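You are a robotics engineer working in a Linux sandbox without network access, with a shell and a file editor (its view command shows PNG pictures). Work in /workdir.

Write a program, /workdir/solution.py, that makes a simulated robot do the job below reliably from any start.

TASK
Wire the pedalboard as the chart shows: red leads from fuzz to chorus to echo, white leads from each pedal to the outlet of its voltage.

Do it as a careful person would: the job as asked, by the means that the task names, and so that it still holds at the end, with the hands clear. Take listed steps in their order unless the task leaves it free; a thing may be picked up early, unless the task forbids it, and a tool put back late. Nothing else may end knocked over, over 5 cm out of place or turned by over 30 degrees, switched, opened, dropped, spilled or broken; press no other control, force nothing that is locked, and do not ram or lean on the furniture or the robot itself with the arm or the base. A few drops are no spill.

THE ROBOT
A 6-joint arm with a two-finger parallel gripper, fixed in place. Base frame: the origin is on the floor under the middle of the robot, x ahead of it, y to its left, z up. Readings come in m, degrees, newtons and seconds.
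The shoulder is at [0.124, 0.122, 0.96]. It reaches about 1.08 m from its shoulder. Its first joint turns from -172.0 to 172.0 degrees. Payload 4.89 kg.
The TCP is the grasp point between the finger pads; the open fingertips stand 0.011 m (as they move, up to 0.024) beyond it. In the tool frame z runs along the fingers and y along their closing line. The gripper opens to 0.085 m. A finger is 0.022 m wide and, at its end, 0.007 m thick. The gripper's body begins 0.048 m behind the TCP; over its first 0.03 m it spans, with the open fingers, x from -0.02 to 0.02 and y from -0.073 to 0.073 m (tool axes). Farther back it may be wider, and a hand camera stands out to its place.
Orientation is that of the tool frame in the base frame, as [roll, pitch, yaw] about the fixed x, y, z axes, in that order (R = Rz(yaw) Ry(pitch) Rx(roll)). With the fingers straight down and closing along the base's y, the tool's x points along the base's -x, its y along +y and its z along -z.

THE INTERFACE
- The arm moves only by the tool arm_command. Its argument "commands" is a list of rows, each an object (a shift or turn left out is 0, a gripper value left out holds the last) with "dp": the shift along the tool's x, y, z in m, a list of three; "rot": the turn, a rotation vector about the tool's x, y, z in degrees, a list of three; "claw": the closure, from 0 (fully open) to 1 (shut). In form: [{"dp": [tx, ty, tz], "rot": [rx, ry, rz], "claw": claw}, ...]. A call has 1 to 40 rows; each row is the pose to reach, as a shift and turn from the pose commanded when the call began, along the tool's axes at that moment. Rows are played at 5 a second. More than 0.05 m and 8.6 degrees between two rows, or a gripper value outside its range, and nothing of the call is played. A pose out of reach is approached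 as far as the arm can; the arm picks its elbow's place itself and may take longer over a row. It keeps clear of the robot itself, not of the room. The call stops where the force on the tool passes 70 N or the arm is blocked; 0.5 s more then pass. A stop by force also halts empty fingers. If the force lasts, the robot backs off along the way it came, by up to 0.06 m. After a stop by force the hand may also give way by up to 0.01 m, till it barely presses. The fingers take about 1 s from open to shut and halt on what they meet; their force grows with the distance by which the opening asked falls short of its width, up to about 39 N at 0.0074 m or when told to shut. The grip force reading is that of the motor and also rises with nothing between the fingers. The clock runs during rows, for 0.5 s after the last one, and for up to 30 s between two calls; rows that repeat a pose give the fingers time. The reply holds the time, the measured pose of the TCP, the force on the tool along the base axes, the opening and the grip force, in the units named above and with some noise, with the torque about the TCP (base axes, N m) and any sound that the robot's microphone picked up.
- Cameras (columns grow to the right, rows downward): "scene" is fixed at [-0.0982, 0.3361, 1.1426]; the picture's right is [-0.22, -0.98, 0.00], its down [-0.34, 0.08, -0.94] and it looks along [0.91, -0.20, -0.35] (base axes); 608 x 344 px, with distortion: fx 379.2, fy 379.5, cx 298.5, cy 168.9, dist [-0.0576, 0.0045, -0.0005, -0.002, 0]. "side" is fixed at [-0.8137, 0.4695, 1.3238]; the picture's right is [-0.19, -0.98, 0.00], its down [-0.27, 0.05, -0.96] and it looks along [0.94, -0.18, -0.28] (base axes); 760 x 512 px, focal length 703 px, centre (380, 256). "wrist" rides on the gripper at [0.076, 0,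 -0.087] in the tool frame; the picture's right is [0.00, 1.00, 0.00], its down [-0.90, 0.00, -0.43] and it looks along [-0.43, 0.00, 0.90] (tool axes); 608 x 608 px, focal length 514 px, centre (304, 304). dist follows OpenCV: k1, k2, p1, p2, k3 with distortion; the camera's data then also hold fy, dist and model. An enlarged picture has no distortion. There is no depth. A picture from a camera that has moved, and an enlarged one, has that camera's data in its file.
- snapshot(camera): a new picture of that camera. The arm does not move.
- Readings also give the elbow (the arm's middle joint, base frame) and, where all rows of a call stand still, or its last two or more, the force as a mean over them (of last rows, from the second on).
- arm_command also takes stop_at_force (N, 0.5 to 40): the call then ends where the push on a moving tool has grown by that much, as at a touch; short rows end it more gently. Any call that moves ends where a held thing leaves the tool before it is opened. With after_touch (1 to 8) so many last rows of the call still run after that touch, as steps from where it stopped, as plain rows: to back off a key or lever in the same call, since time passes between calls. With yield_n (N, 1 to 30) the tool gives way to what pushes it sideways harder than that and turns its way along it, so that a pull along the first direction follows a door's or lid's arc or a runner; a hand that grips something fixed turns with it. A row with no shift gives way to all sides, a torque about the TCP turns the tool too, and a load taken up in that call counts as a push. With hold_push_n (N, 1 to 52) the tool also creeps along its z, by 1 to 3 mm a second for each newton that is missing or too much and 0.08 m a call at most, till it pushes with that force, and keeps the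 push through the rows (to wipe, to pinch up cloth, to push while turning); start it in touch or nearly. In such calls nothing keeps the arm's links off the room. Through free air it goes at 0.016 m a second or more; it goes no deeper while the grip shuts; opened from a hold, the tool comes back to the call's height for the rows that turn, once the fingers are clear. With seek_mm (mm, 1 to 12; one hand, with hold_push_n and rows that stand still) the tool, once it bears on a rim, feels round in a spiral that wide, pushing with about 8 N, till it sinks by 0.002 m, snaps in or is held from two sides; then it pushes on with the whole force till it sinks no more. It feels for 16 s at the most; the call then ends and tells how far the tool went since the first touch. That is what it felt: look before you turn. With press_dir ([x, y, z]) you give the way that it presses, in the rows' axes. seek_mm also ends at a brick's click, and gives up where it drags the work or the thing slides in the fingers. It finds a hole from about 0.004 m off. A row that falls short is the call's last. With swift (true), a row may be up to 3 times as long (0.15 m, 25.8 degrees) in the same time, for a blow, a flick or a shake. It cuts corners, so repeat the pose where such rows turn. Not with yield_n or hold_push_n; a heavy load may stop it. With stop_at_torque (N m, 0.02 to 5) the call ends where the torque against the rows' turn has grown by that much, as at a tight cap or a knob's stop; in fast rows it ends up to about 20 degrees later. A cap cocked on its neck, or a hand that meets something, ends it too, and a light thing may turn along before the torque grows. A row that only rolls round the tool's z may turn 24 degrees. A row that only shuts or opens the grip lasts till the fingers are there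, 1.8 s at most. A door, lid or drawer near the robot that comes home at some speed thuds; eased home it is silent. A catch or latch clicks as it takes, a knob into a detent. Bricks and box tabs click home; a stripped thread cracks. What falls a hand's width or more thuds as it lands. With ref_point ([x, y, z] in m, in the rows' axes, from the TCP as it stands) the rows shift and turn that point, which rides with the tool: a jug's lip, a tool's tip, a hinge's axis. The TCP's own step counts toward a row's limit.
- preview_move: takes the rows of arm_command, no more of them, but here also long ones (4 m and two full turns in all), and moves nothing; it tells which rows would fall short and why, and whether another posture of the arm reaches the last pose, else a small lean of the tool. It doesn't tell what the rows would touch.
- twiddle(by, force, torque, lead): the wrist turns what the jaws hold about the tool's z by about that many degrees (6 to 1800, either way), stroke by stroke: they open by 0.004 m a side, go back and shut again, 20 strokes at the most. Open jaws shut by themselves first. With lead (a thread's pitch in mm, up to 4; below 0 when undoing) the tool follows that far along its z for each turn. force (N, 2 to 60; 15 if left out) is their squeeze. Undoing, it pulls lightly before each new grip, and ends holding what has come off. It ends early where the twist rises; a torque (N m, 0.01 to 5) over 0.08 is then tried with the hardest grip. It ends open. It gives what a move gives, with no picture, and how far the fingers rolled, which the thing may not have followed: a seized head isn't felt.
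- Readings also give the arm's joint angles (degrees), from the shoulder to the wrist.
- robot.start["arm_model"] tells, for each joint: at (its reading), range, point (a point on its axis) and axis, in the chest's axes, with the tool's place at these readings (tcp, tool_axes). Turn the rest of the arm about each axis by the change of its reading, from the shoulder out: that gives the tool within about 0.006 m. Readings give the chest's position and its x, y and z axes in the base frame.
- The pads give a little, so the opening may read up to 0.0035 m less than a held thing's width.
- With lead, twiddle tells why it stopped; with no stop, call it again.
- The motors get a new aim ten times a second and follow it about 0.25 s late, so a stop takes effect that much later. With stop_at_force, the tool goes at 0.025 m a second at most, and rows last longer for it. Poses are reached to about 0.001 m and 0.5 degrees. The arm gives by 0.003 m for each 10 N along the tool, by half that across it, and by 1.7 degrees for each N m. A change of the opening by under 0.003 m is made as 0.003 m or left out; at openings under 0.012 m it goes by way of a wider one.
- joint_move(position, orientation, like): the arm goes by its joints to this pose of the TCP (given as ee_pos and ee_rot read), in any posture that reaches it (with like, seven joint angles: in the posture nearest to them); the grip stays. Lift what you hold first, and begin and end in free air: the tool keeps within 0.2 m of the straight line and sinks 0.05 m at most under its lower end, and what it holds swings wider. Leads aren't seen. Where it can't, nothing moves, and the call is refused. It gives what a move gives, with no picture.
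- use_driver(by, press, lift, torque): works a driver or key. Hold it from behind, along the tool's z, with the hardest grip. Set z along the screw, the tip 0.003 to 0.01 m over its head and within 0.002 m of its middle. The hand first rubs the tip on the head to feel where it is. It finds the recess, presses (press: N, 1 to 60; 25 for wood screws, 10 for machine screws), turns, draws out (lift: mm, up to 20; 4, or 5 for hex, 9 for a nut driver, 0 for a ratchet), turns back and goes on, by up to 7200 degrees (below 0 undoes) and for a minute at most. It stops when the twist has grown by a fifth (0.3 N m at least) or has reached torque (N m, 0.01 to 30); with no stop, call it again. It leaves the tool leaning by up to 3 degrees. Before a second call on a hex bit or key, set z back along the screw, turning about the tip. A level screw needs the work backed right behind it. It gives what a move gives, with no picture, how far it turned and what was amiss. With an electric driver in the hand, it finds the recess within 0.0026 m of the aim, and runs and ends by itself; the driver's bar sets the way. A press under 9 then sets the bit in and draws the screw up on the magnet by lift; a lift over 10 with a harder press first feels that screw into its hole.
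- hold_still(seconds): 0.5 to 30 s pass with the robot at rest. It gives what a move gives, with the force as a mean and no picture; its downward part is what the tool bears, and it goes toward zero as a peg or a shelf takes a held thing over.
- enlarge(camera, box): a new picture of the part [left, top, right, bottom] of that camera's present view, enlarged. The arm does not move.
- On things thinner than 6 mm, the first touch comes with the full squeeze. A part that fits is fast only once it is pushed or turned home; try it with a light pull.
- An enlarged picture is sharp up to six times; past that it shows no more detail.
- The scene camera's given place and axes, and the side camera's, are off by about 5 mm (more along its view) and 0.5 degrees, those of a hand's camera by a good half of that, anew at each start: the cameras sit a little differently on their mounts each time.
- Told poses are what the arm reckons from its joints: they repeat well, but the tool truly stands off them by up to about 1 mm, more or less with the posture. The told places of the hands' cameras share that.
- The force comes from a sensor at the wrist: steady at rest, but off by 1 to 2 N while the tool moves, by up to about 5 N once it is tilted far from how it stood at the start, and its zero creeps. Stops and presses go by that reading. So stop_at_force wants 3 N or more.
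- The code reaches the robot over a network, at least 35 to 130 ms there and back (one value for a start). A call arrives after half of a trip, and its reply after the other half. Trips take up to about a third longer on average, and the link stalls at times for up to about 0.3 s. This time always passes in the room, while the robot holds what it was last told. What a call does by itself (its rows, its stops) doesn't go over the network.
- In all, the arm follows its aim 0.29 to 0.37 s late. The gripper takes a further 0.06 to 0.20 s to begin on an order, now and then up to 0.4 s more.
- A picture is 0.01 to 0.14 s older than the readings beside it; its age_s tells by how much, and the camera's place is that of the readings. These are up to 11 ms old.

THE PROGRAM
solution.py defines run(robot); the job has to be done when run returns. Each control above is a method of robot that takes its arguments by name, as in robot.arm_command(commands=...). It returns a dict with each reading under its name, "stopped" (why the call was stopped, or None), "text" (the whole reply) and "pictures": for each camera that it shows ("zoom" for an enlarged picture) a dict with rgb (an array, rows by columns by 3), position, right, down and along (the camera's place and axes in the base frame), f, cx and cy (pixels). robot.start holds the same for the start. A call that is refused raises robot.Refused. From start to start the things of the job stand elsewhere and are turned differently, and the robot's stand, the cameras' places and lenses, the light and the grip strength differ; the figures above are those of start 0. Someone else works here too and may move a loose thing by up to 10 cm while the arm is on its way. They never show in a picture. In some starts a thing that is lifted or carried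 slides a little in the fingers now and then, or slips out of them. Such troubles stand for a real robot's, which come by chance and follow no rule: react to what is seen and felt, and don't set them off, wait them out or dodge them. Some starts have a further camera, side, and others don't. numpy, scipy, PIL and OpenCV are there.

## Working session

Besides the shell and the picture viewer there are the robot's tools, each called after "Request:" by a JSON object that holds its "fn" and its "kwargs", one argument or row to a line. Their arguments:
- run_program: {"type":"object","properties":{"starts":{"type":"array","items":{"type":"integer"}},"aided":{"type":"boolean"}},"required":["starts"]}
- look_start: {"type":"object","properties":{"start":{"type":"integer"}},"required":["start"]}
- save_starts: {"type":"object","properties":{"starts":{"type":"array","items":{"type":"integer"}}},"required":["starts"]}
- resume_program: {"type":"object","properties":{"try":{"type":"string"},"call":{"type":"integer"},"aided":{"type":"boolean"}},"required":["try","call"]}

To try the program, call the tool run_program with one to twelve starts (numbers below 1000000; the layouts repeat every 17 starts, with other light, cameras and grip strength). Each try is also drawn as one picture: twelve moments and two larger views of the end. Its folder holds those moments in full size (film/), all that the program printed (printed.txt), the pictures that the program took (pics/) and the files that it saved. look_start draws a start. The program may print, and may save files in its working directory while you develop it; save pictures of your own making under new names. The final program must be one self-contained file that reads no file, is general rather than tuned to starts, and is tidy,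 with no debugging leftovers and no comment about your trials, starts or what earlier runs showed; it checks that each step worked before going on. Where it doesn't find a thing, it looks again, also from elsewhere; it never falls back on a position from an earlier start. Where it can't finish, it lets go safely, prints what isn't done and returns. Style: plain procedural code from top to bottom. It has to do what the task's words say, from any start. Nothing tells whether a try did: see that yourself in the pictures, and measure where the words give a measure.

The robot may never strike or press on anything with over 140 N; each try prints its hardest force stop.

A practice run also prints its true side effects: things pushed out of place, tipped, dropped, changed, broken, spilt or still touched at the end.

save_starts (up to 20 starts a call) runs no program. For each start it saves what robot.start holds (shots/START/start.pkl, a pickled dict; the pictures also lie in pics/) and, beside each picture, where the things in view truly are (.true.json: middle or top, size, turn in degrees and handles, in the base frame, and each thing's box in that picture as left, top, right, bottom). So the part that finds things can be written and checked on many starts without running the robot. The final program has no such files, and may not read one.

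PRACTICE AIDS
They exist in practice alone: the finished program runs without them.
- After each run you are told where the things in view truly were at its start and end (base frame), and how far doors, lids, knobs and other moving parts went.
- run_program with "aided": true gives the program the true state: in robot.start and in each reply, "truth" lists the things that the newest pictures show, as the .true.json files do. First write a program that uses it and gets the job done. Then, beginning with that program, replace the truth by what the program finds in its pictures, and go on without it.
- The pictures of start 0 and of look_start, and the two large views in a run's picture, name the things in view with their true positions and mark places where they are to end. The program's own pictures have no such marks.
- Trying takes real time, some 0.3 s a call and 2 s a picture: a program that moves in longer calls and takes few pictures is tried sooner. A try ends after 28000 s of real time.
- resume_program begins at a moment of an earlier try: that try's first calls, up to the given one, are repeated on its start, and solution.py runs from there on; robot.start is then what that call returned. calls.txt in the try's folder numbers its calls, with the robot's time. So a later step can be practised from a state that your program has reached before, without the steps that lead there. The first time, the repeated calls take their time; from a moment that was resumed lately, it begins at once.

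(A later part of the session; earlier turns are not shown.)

Request:
{"fn": "run_program", "kwargs": {
  "starts": [70,71,72,73,74,75,76,77,78,79,80,81]
}}

```text
start 70: the program ran to its end; ended at 1157 s after 523 calls; force stops 0; side effects: none; picture: runs/025_start70/film.png
truly, at the start (base frame, m): patch lead middle [0.497, 0.204, 0.743]; patch plug middle [0.356, 0.347, 0.746], turned 47.0 degrees; patch plug middle [0.639, 0.061, 0.746], turned 46.0 degrees; patch lead middle [0.581, 0.094, 0.743]; patch plug middle [0.437, 0.234, 0.746], turned 48.0 degrees; patch plug middle [0.725, -0.047, 0.746], turned 47.0 degrees; power lead middle [0.453, 0.16, 0.743]; power plug middle [0.281, 0.317, 0.746], turned -133.0 degrees; power plug middle [0.582, -0.028, 0.746], turned 126.0 degrees; power lead middle [0.544, 0.044, 0.742]; power plug middle [0.385, 0.2, 0.746], turned -151.0 degrees; power plug middle [0.726, -0.092, 0.746], turned -141.0 degrees; power lead middle [0.453, 0.052, 0.742]; power plug middle [0.296, 0.228, 0.746], turned -138.0 degrees; power plug middle [0.611, -0.123, 0.746], turned -138.0 degrees; humbucker middle [0.226, 0.72, 0.771], turned -45.0 degrees
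truly, at the end (base frame, m): patch lead middle [0.491, 0.146, 0.76]; patch plug middle [0.637, 0.133, 0.781], turned -80.0 degrees; patch plug middle [0.492, 0.287, 0.781], turned -45.0 degrees; patch lead middle [0.624, -0.016, 0.76]; patch plug middle [0.686, 0.08, 0.781], turned 135.0 degrees; patch plug middle [0.734, 0.029, 0.781], turned -9.0 degrees; power lead middle [0.579, 0.038, 0.761]; power plug middle [0.754, -0.001, 0.781], turned -46.0 degrees; power plug middle [0.56, 0.206, 0.781], turned -46.0 degrees; power lead middle [0.522, 0.075, 0.757]; power plug middle [0.657, 0.103, 0.781], turned -144.0 degrees; power plug middle [0.585, 0.18, 0.781], turned 130.0 degrees; power lead middle [0.417, 0.185, 0.757]; power plug middle [0.536, 0.233, 0.781], turned -24.0 degrees; power plug middle [0.463, 0.31, 0.781], turned -49.0 degrees
3 the fingers met something over the bench
4 REPLUG ('chorus', -1) True
4 213.5 35 -40 59 w 0.0123 ['heard: pop']
16 gaps [-3.5, -3.5, -3.6, -0.2, -1.3, -3.7, -0.3, -3.9, -3.7, -0.4]
16 The pedalboard is wired.
rounds 16

start 71: the program ran to its end; ended at 1177 s after 547 calls; force stops 0; side effects: none; picture: runs/025_start71/film.png
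truly, at the start (base frame, m): patch lead middle [0.751, 0.204, 0.744]; patch plug middle [0.613, 0.35, 0.746], turned 45.0 degrees; patch plug middle [0.867, 0.042, 0.747], turned 120.0 degrees; patch lead middle [0.865, 0.086, 0.743]; patch plug middle [0.741, 0.242, 0.746], turned 119.0 degrees; patch plug middle [1.0, -0.063, 0.746], turned 43.0 degrees; power lead middle [0.673, 0.177, 0.742]; power plug middle [0.5, 0.337, 0.746], turned -133.0 degrees; power plug middle [0.846, 0.016, 0.746], turned -133.0 degrees; power lead middle [0.745, 0.074, 0.742]; power plug middle [0.563, 0.225, 0.746], turned -130.0 degrees; power plug middle [0.926, -0.077, 0.746], turned -130.0 degrees; power lead middle [0.62, 0.125, 0.742]; power plug middle [0.471, 0.307, 0.746], turned -141.0 degrees; power plug middle [0.768, -0.059, 0.746], turned -141.0 degrees
truly, at the end (base frame, m): patch lead middle [0.663, 0.205, 0.763]; patch plug middle [0.66, 0.346, 0.781], turned 152.0 degrees; patch plug middle [0.81, 0.197, 0.781], turned 94.0 degrees; patch lead middle [0.802, 0.049, 0.759]; patch plug middle [0.911, 0.097, 0.781], turned 155.0 degrees; patch plug middle [0.861, 0.146, 0.781], turned -25.0 degrees; power lead middle [0.759, 0.099, 0.756]; power plug middle [0.933, 0.068, 0.781], turned -142.0 degrees; power plug middle [0.731, 0.268, 0.781], turned 47.0 degrees; power lead middle [0.702, 0.129, 0.758]; power plug middle [0.832, 0.168, 0.781], turned 157.0 degrees; power plug middle [0.757, 0.242, 0.781], turned 123.0 degrees; power lead middle [0.584, 0.244, 0.758]; power plug middle [0.706, 0.293, 0.781], turned 139.0 degrees; power plug middle [0.631, 0.368, 0.781], turned -46.0 degrees
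9 REPLUG ('echo', 0) False
9 628.0 213 -39 60 w 0.0112 ['heard: pop']
11 board [ 0.  -0.7] -0.66
16 gaps [0.7, -0.5, 0.1, -0.0, -1.1, -1.8, -1.1, -2.1, -3.1, -2.0]
16 The pedalboard is wired.
rounds 16

start 72: the program ran to its end; ended at 1361 s after 614 calls; force stops 0; side effects: none; picture: runs/025_start72/film.png
truly, at the start (base frame, m): patch lead middle [0.779, 0.206, 0.743]; patch plug middle [0.634, 0.345, 0.746], turned 52.0 degrees; patch plug middle [0.922, 0.065, 0.746], turned 47.0 degrees; patch lead middle [0.857, 0.1, 0.744]; patch plug middle [0.76, 0.274, 0.747], turned 113.0 degrees; patch plug middle [0.979, -0.059, 0.746], turned 40.0 degrees; power lead middle [0.796, 0.086, 0.742]; power plug middle [0.634, 0.257, 0.746], turned -137.0 degrees; power plug middle [0.957, -0.086, 0.746], turned -137.0 degrees; power lead middle [0.629, 0.126, 0.743]; power plug middle [0.45, 0.28, 0.746], turned -132.0 degrees; power plug middle [0.808, -0.027, 0.746], turned 142.0 degrees; power lead middle [0.7, 0.109, 0.742]; power plug middle [0.577, 0.31, 0.746], turned -149.0 degrees; power plug middle [0.822, -0.093, 0.746], turned -148.0 degrees; pedalboard middle [0.86, 0.299, 0.781], turned -49.0 degrees
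truly, at the end (base frame, m): patch lead middle [0.675, 0.236, 0.761]; patch plug middle [0.821, 0.218, 0.781], turned -77.0 degrees; patch plug middle [0.681, 0.377, 0.781], turned -44.0 degrees; patch lead middle [0.8, 0.076, 0.76]; patch plug middle [0.868, 0.164, 0.781], turned 134.0 degrees; patch plug middle [0.914, 0.111, 0.781], turned 77.0 degrees; power lead middle [0.764, 0.121, 0.76]; power plug middle [0.934, 0.081, 0.781], turned 147.0 degrees; power plug middle [0.747, 0.294, 0.781], turned -38.0 degrees; power lead middle [0.599, 0.28, 0.757]; power plug middle [0.723, 0.321, 0.781], turned 132.0 degrees; power plug middle [0.653, 0.401, 0.781], turned 128.0 degrees; power lead middle [0.703, 0.166, 0.758]; power plug middle [0.841, 0.188, 0.781], turned -61.0 degrees; power plug middle [0.77, 0.267, 0.781], turned -48.0 degrees
2 the fingers do not hold what they should
3 REPLUG ('chorus', -1) True
3 180.1 35 -39 59 w 0.0124 ['heard: pop']
6 the fingers met something over the bench
7 REPLUG ('echo', -1) True
7 470.9 177 -39 59 w 0.0124 ['heard: pop']
8 the fingers did not come down on the bare bench
9 REPLUG ('echo', -1) True
9 597.4 177 -40 59 w 0.0124 ['heard: pop']
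10 the fingers met something over the bench
20 gaps [-0.5, -3.4, -0.5, -1.0, -0.1, -3.2, -1.5, -3.5, -1.5, -0.5]
20 The pedalboard is wired.
rounds 20

start 73: the program ran to its end; ended at 1282 s after 562 calls; force stops 0; side effects: none; picture: runs/025_start73/film.png
truly, at the start (base frame, m): patch lead middle [0.545, 0.193, 0.743]; patch plug middle [0.403, 0.335, 0.746], turned 47.0 degrees; patch plug middle [0.687, 0.051, 0.746], turned 47.0 degrees; patch lead middle [0.612, 0.068, 0.744]; patch plug middle [0.442, 0.174, 0.747], turned 90.0 degrees; patch plug middle [0.756, -0.071, 0.746], turned 48.0 degrees; power lead middle [0.47, 0.186, 0.742]; power plug middle [0.324, 0.371, 0.746], turned -144.0 degrees; power plug middle [0.62, 0.004, 0.746], turned -142.0 degrees; power lead middle [0.442, 0.156, 0.742]; power plug middle [0.296, 0.341, 0.746], turned -142.0 degrees; power plug middle [0.588, -0.029, 0.746], turned -142.0 degrees; power lead middle [0.505, 0.013, 0.742]; power plug middle [0.339, 0.18, 0.746], turned -135.0 degrees; power plug middle [0.672, -0.154, 0.746], turned -135.0 degrees; pedalboard middle [0.629, 0.292, 0.781], turned -39.0 degrees
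truly, at the end (base frame, m): patch lead middle [0.457, 0.199, 0.762]; patch plug middle [0.439, 0.338, 0.781], turned -164.0 degrees; patch plug middle [0.605, 0.206, 0.781], turned 94.0 degrees; patch lead middle [0.606, 0.068, 0.759]; patch plug middle [0.661, 0.161, 0.781], turned 142.0 degrees; patch plug middle [0.716, 0.117, 0.781], turned -18.0 degrees; power lead middle [0.566, 0.101, 0.759]; power plug middle [0.741, 0.091, 0.781], turned -131.0 degrees; power plug middle [0.519, 0.268, 0.781], turned -22.0 degrees; power lead middle [0.502, 0.128, 0.759]; power plug middle [0.63, 0.179, 0.781], turned 157.0 degrees; power plug middle [0.547, 0.245, 0.781], turned -38.0 degrees; power lead middle [0.381, 0.225, 0.757]; power plug middle [0.491, 0.29, 0.781], turned 146.0 degrees; power plug middle [0.408, 0.356, 0.781], turned -37.0 degrees
17 gaps [-1.2, -4.0, -1.4, -1.7, -1.9, -2.5, -2.1, -2.3, -3.9, -2.2]
17 The pedalboard is wired.
rounds 17

start 74: the program ran to its end; ended at 1288 s after 560 calls; force stops 0; side effects: none; picture: runs/025_start74/film.png
truly, at the start (base frame, m): patch lead middle [0.764, 0.278, 0.743]; patch plug middle [0.623, 0.42, 0.746], turned 44.0 degrees; patch plug middle [0.92, 0.151, 0.746], turned 56.0 degrees; patch lead middle [0.744, 0.225, 0.744]; patch plug middle [0.608, 0.373, 0.746], turned 54.0 degrees; patch plug middle [0.894, 0.091, 0.746], turned 59.0 degrees; power lead middle [0.862, 0.141, 0.742]; power plug middle [0.662, 0.265, 0.746], turned -127.0 degrees; power plug middle [1.063, 0.019, 0.746], turned -120.0 degrees; power lead middle [0.796, 0.116, 0.742]; power plug middle [0.612, 0.263, 0.746], turned -130.0 degrees; power plug middle [0.981, -0.03, 0.746], turned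 -131.0 degrees; power lead middle [0.69, 0.124, 0.742]; power plug middle [0.516, 0.283, 0.746], turned -132.0 degrees; power plug middle [0.865, -0.035, 0.746], turned -132.0 degrees
truly, at the end (base frame, m): patch lead middle [0.695, 0.271, 0.763]; patch plug middle [0.842, 0.249, 0.781], turned -83.0 degrees; patch plug middle [0.704, 0.41, 0.781], turned -47.0 degrees; patch lead middle [0.823, 0.099, 0.763]; patch plug middle [0.888, 0.195, 0.781], turned -50.0 degrees; patch plug middle [0.934, 0.141, 0.781], turned -49.0 degrees; power lead middle [0.622, 0.313, 0.758]; power plug middle [0.745, 0.354, 0.781], turned 137.0 degrees; power plug middle [0.677, 0.434, 0.781], turned -53.0 degrees; power lead middle [0.784, 0.15, 0.765]; power plug middle [0.953, 0.11, 0.781], turned -50.0 degrees; power plug middle [0.769, 0.326, 0.781], turned -49.0 degrees; power lead middle [0.733, 0.182, 0.761]; power plug middle [0.861, 0.218, 0.781], turned 131.0 degrees; power plug middle [0.792, 0.299, 0.781], turned -48.0 degrees
4 375.7 177 -48 63 w 0.0122 [': [0.0003, -0.0001, -0.0005]']
4 the plug did not go into its jack
16 gaps [0.6, -1.2, -0.7, -0.7, -0.6, -3.5, -0.4, -1.6, -2.1, -1.2]
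16 The pedalboard is wired.
rounds 16

start 75: the program ran to its end; ended at 1190 s after 559 calls; force stops 0; side effects: none; picture: runs/025_start75/film.png
truly, at the start (base frame, m): patch lead middle [0.62, 0.123, 0.743]; patch plug middle [0.48, 0.266, 0.746], turned 41.0 degrees; patch plug middle [0.777, -0.002, 0.746], turned 55.0 degrees; patch lead middle [0.705, -0.025, 0.744]; patch plug middle [0.568, 0.122, 0.746], turned 50.0 degrees; patch plug middle [0.844, -0.17, 0.746], turned 52.0 degrees; power lead middle [0.674, 0.021, 0.742]; power plug middle [0.528, 0.187, 0.746], turned -165.0 degrees; power plug middle [0.852, -0.126, 0.746], turned -136.0 degrees; power lead middle [0.565, 0.049, 0.742]; power plug middle [0.427, 0.239, 0.746], turned -149.0 degrees; power plug middle [0.707, -0.139, 0.746], turned 71.0 degrees; power lead middle [0.643, -0.085, 0.742]; power plug middle [0.457, 0.059, 0.746], turned -128.0 degrees; power plug middle [0.829, -0.23, 0.746], turned -128.0 degrees; pedalboard middle [0.749, 0.175, 0.781], turned -46.0 degrees
truly, at the end (base frame, m): patch lead middle [0.7, -0.054, 0.758]; patch plug middle [0.811, -0.01, 0.781], turned -52.0 degrees; patch plug middle [0.763, 0.04, 0.781], turned -46.0 degrees; patch lead middle [0.567, 0.103, 0.762]; patch plug middle [0.566, 0.245, 0.781], turned -80.0 degrees; patch plug middle [0.713, 0.092, 0.781], turned 115.0 degrees; power lead middle [0.663, -0.009, 0.76]; power plug middle [0.636, 0.165, 0.781], turned 134.0 degrees; power plug middle [0.833, -0.04, 0.781], turned 129.0 degrees; power lead middle [0.611, 0.017, 0.759]; power plug middle [0.734, 0.063, 0.781], turned 166.0 degrees; power plug middle [0.661, 0.139, 0.781], turned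 -45.0 degrees; power lead middle [0.486, 0.148, 0.757]; power plug middle [0.538, 0.268, 0.781], turned 132.0 degrees; power plug middle [0.611, 0.191, 0.781], turned 48.0 degrees
9 the fingers do not hold what they should
18 gaps [0.1, -3.3, 0.0, -0.2, -2.2, -3.5, -1.2, -1.2, -3.6, -3.2]
18 The pedalboard is wired.
rounds 18

start 76: the program ran to its end; ended at 1151 s after 553 calls; force stops 0; side effects: none; picture: runs/025_start76/film.png
truly, at the start (base frame, m): patch lead middle [0.75, 0.076, 0.743]; patch plug middle [0.606, 0.216, 0.746], turned 48.0 degrees; patch plug middle [0.894, -0.065, 0.746], turned 48.0 degrees; patch lead middle [0.719, 0.049, 0.743]; patch plug middle [0.574, 0.188, 0.746], turned 49.0 degrees; patch plug middle [0.865, -0.09, 0.746], turned 48.0 degrees; power lead middle [0.766, -0.05, 0.742]; power plug middle [0.594, 0.113, 0.746], turned -134.0 degrees; power plug middle [0.936, -0.212, 0.746], turned -134.0 degrees; power lead middle [0.741, -0.079, 0.742]; power plug middle [0.564, 0.077, 0.746], turned -131.0 degrees; power plug middle [0.917, -0.235, 0.746], turned -132.0 degrees; power lead middle [0.593, 0.029, 0.742]; power plug middle [0.439, 0.208, 0.746], turned -139.0 degrees; power plug middle [0.747, -0.149, 0.746], turned -139.0 degrees
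truly, at the end (base frame, m): patch lead middle [0.686, 0.063, 0.762]; patch plug middle [0.834, 0.047, 0.781], turned -108.0 degrees; patch plug middle [0.69, 0.203, 0.781], turned -28.0 degrees; patch lead middle [0.818, -0.101, 0.761]; patch plug middle [0.882, -0.006, 0.781], turned 141.0 degrees; patch plug middle [0.93, -0.058, 0.781], turned 92.0 degrees; power lead middle [0.778, -0.051, 0.762]; power plug middle [0.95, -0.088, 0.781], turned 133.0 degrees; power plug middle [0.758, 0.121, 0.781], turned 129.0 degrees; power lead middle [0.618, 0.097, 0.757]; power plug middle [0.734, 0.147, 0.78], turned -144.0 degrees; power plug middle [0.662, 0.226, 0.781], turned -48.0 degrees; power lead middle [0.723, -0.019, 0.759]; power plug middle [0.854, 0.017, 0.781], turned 134.0 degrees; power plug middle [0.782, 0.095, 0.781], turned 55.0 degrees
5 309.1 149 -79 120 w 0.0 ['heard: thud'] in row 2: the held thing left the tool; th
5 the fingers do not hold what they should
17 gaps [-0.7, -1.4, -0.5, -2.9, -1.4, -3.7, -1.5, -1.4, -2.0, -1.2]
17 The pedalboard is wired.
rounds 17

start 77: the program ran to its end; ended at 1200 s after 522 calls; force stops 0; side effects: none; picture: runs/025_start77/film.png
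truly, at the start (base frame, m): patch lead middle [0.736, 0.277, 0.744]; patch plug middle [0.589, 0.414, 0.746], turned -135.0 degrees; patch plug middle [0.883, 0.14, 0.746], turned 48.0 degrees; patch lead middle [0.82, 0.169, 0.744]; patch plug middle [0.665, 0.297, 0.746], turned -130.0 degrees; patch plug middle [0.97, 0.036, 0.746], turned 49.0 degrees; power lead middle [0.713, 0.211, 0.742]; power plug middle [0.544, 0.375, 0.746], turned -134.0 degrees; power plug middle [0.882, 0.047, 0.746], turned -134.0 degrees; power lead middle [0.835, 0.148, 0.742]; power plug middle [0.707, 0.346, 0.746], turned -145.0 degrees; power plug middle [0.959, -0.053, 0.746], turned -148.0 degrees; power lead middle [0.668, 0.142, 0.742]; power plug middle [0.492, 0.298, 0.746], turned -132.0 degrees; power plug middle [0.844, -0.015, 0.746], turned -132.0 degrees
truly, at the end (base frame, m): patch lead middle [0.675, 0.3, 0.761]; patch plug middle [0.821, 0.286, 0.781], turned -83.0 degrees; patch plug middle [0.676, 0.441, 0.781], turned -44.0 degrees; patch lead middle [0.807, 0.138, 0.76]; patch plug middle [0.919, 0.183, 0.781], turned 136.0 degrees; patch plug middle [0.871, 0.234, 0.781], turned -40.0 degrees; power lead middle [0.711, 0.221, 0.76]; power plug middle [0.842, 0.257, 0.781], turned 136.0 degrees; power plug middle [0.77, 0.334, 0.781], turned -44.0 degrees; power lead middle [0.765, 0.193, 0.762]; power plug middle [0.939, 0.153, 0.781], turned -46.0 degrees; power plug middle [0.745, 0.36, 0.781], turned 132.0 degrees; power lead middle [0.587, 0.357, 0.756]; power plug middle [0.648, 0.463, 0.781], turned 134.0 degrees; power plug middle [0.72, 0.386, 0.781], turned -79.0 degrees
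12 REPLUG ('supply', -1) False
12 916.4 -107 -39 60 w 0.0112 ['heard: pop']
13 REPLUG ('supply', -1) False
13 1021.8 -107 -39 60 w 0.0112 ['heard: pop']
15 gaps [-0.6, -2.3, -0.6, -0.5, -0.8, -3.6, -0.6, -1.6, -1.5, -0.8]
15 The pedalboard is wired.
rounds 15

start 78: the program ran to its end; ended at 1232 s after 558 calls; force stops 0; side effects: none; picture: runs/025_start78/film.png
truly, at the start (base frame, m): patch lead middle [0.704, 0.321, 0.743]; patch plug middle [0.595, 0.49, 0.748], turned -55.0 degrees; patch plug middle [0.812, 0.152, 0.746], turned 35.0 degrees; patch lead middle [0.819, 0.112, 0.744]; patch plug middle [0.672, 0.247, 0.746], turned 43.0 degrees; patch plug middle [0.984, -0.004, 0.746], turned -124.0 degrees; power lead middle [0.725, 0.198, 0.742]; power plug middle [0.596, 0.395, 0.746], turned -148.0 degrees; power plug middle [0.844, -0.004, 0.746], turned 30.0 degrees; power lead middle [0.745, 0.109, 0.742]; power plug middle [0.586, 0.283, 0.746], turned -137.0 degrees; power lead middle [0.573, 0.153, 0.742]; power plug middle [0.416, 0.328, 0.746], turned -138.0 degrees; power plug middle [0.73, -0.023, 0.746], turned -138.0 degrees; humbucker middle [0.403, 0.755, 0.771], turned -45.0 degrees; humbucker middle [0.352, 0.806, 0.771], turned -45.0 degrees
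truly, at the end (base frame, m): patch lead middle [0.708, 0.199, 0.76]; patch plug middle [0.85, 0.195, 0.781], turned 162.0 degrees; patch plug middle [0.696, 0.341, 0.781], turned -42.0 degrees; patch lead middle [0.846, 0.046, 0.76]; patch plug middle [0.902, 0.146, 0.781], turned -80.0 degrees; patch plug middle [0.953, 0.097, 0.781], turned -42.0 degrees; power lead middle [0.799, 0.098, 0.761]; power plug middle [0.975, 0.069, 0.781], turned 135.0 degrees; power plug middle [0.769, 0.264, 0.781], turned 127.0 degrees; power lead middle [0.743, 0.125, 0.758]; power plug middle [0.872, 0.167, 0.781], turned 139.0 degrees; power plug middle [0.795, 0.24, 0.781], turned -43.0 degrees; power lead middle [0.617, 0.244, 0.758]; power plug middle [0.743, 0.289, 0.781], turned -52.0 degrees; power plug middle [0.666, 0.362, 0.782], turned -116.0 degrees
1 freed
3 the fingers met something over the bench
4 REPLUG ('chorus', -1) True
4 253.9 35 -39 59 w 0.0128 ['heard: pop']
16 gaps [-0.1, -3.1, -0.3, -0.1, -0.0, -1.2, -0.2, -1.4, -2.0, -0.8]
16 The pedalboard is wired.
rounds 16

start 79: the program ran to its end; ended at 1135 s after 526 calls; force stops 0; side effects: none; picture: runs/025_start79/film.png
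truly, at the start (base frame, m): patch lead middle [0.721, 0.227, 0.743]; patch plug middle [0.576, 0.367, 0.746], turned 48.0 degrees; patch plug middle [0.865, 0.087, 0.746], turned 48.0 degrees; patch lead middle [0.793, 0.099, 0.743]; patch plug middle [0.651, 0.241, 0.746], turned 47.0 degrees; patch plug middle [0.934, -0.043, 0.746], turned 47.0 degrees; power lead middle [0.6, 0.216, 0.743]; power plug middle [0.412, 0.355, 0.746], turned -134.0 degrees; power plug middle [0.788, 0.077, 0.746], turned -141.0 degrees; power lead middle [0.61, 0.16, 0.743]; power plug middle [0.493, 0.364, 0.746], turned -161.0 degrees; power plug middle [0.741, -0.035, 0.746], turned -140.0 degrees; power lead middle [0.643, 0.108, 0.743]; power plug middle [0.507, 0.295, 0.746], turned 118.0 degrees; power plug middle [0.788, -0.073, 0.746], turned -154.0 degrees
truly, at the end (base frame, m): patch lead middle [0.639, 0.25, 0.766]; patch plug middle [0.785, 0.251, 0.781], turned -83.0 degrees; patch plug middle [0.628, 0.393, 0.781], turned 114.0 degrees; patch lead middle [0.785, 0.101, 0.76]; patch plug middle [0.89, 0.156, 0.781], turned -66.0 degrees; patch plug middle [0.838, 0.203, 0.781], turned -42.0 degrees; power lead middle [0.737, 0.149, 0.763]; power plug middle [0.913, 0.128, 0.781], turned 138.0 degrees; power plug middle [0.703, 0.318, 0.781], turned 139.0 degrees; power lead middle [0.555, 0.29, 0.758]; power plug middle [0.597, 0.414, 0.781], turned 139.0 degrees; power plug middle [0.676, 0.343, 0.781], turned 138.0 degrees; power lead middle [0.693, 0.166, 0.761]; power plug middle [0.729, 0.295, 0.781], turned -42.0 degrees; power plug middle [0.808, 0.223, 0.781], turned -41.0 degrees
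16 gaps [-4.2, -2.2, -0.5, -0.7, -0.5, -1.3, -0.7, -1.3, -2.1, -0.8]
16 The pedalboard is wired.
rounds 16

start 80: the program ran to its end; ended at 1040 s after 487 calls; force stops 0; side effects: none; picture: runs/025_start80/film.png
truly, at the start (base frame, m): patch lead middle [0.59, 0.208, 0.743]; patch plug middle [0.448, 0.35, 0.746], turned 46.0 degrees; patch plug middle [0.736, 0.07, 0.746], turned 49.0 degrees; patch lead middle [0.647, 0.123, 0.743]; patch plug middle [0.496, 0.255, 0.746], turned 51.0 degrees; patch plug middle [0.8, -0.008, 0.746], turned 54.0 degrees; power lead middle [0.544, 0.177, 0.742]; power plug middle [0.382, 0.348, 0.746], turned -137.0 degrees; power plug middle [0.706, 0.005, 0.746], turned -137.0 degrees; power lead middle [0.553, 0.063, 0.742]; power plug middle [0.395, 0.239, 0.746], turned -137.0 degrees; power plug middle [0.708, -0.115, 0.746], turned -137.0 degrees; power lead middle [0.45, 0.153, 0.742]; power plug middle [0.293, 0.329, 0.746], turned -136.0 degrees; power plug middle [0.609, -0.022, 0.746], turned -135.0 degrees; pedalboard middle [0.714, 0.259, 0.781], turned -41.0 degrees
truly, at the end (base frame, m): patch lead middle [0.688, 0.027, 0.758]; patch plug middle [0.741, 0.127, 0.781], turned 139.0 degrees; patch plug middle [0.794, 0.081, 0.781], turned 130.0 degrees; patch lead middle [0.538, 0.173, 0.762]; patch plug middle [0.686, 0.174, 0.781], turned -59.0 degrees; patch plug middle [0.526, 0.313, 0.781], turned -40.0 degrees; power lead middle [0.641, 0.072, 0.761]; power plug middle [0.817, 0.053, 0.781], turned 139.0 degrees; power plug middle [0.603, 0.239, 0.781], turned 138.0 degrees; power lead middle [0.579, 0.103, 0.759]; power plug middle [0.71, 0.146, 0.781], turned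 141.0 degrees; power plug middle [0.63, 0.215, 0.781], turned -98.0 degrees; power lead middle [0.462, 0.203, 0.757]; power plug middle [0.576, 0.263, 0.781], turned 151.0 degrees; power plug middle [0.496, 0.332, 0.781], turned -41.0 degrees
5 383.3 -69 -74 150 w 0.0232 ['heard: thud']
14 gaps [-0.5, -3.3, -0.9, -0.8, -1.5, -4.0, -0.9, -1.9, -4.4, -2.0]
14 The pedalboard is wired.
rounds 14

start 81: the program ran to its end; ended at 1088 s after 494 calls; force stops 0; side effects: none; picture: runs/025_start81/film.png
truly, at the start (base frame, m): patch lead middle [0.624, 0.152, 0.743]; patch plug middle [0.479, 0.292, 0.746], turned 46.0 degrees; patch plug middle [0.769, 0.013, 0.746], turned 38.0 degrees; patch lead middle [0.763, -0.017, 0.743]; patch plug middle [0.612, 0.116, 0.746], turned 51.0 degrees; patch plug middle [0.914, -0.149, 0.746], turned 50.0 degrees; power lead middle [0.596, 0.09, 0.746]; power plug middle [0.425, 0.233, 0.746], turned -143.0 degrees; power plug middle [0.815, 0.02, 0.747], turned 167.0 degrees; power lead middle [0.656, 0.013, 0.742]; power plug middle [0.494, 0.182, 0.746], turned -137.0 degrees; power plug middle [0.827, -0.15, 0.746], turned -134.0 degrees; power lead middle [0.667, -0.048, 0.742]; power plug middle [0.498, 0.117, 0.746], turned -135.0 degrees; power plug middle [0.834, -0.214, 0.746], turned -134.0 degrees; pedalboard middle [0.814, 0.174, 0.781], turned -42.0 degrees
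truly, at the end (base frame, m): patch lead middle [0.636, 0.092, 0.761]; patch plug middle [0.783, 0.089, 0.781], turned -56.0 degrees; patch plug middle [0.627, 0.232, 0.781], turned -41.0 degrees; patch lead middle [0.781, -0.059, 0.76]; patch plug middle [0.837, 0.04, 0.781], turned 139.0 degrees; patch plug middle [0.888, -0.007, 0.781], turned 40.0 degrees; power lead middle [0.685, 0.008, 0.76]; power plug middle [0.807, 0.061, 0.781], turned -42.0 degrees; power plug middle [0.728, 0.132, 0.781], turned 138.0 degrees; power lead middle [0.551, 0.131, 0.757]; power plug middle [0.675, 0.181, 0.781], turned -44.0 degrees; power plug middle [0.597, 0.252, 0.781], turned -47.0 degrees; power lead middle [0.735, -0.01, 0.762]; power plug middle [0.911, -0.035, 0.781], turned 160.0 degrees; power plug middle [0.702, 0.157, 0.781], turned 137.0 degrees
9 the fingers did not come down on the bare bench
10 REPLUG ('chorus', 0) True
10 734.0 71 -39 60 w 0.0115 ['heard: pop']
14 gaps [-0.5, -1.3, -0.3, -0.4, -2.2, -3.4, -3.7, -1.5, -3.8, -0.9]
14 The pedalboard is wired.
rounds 14
```

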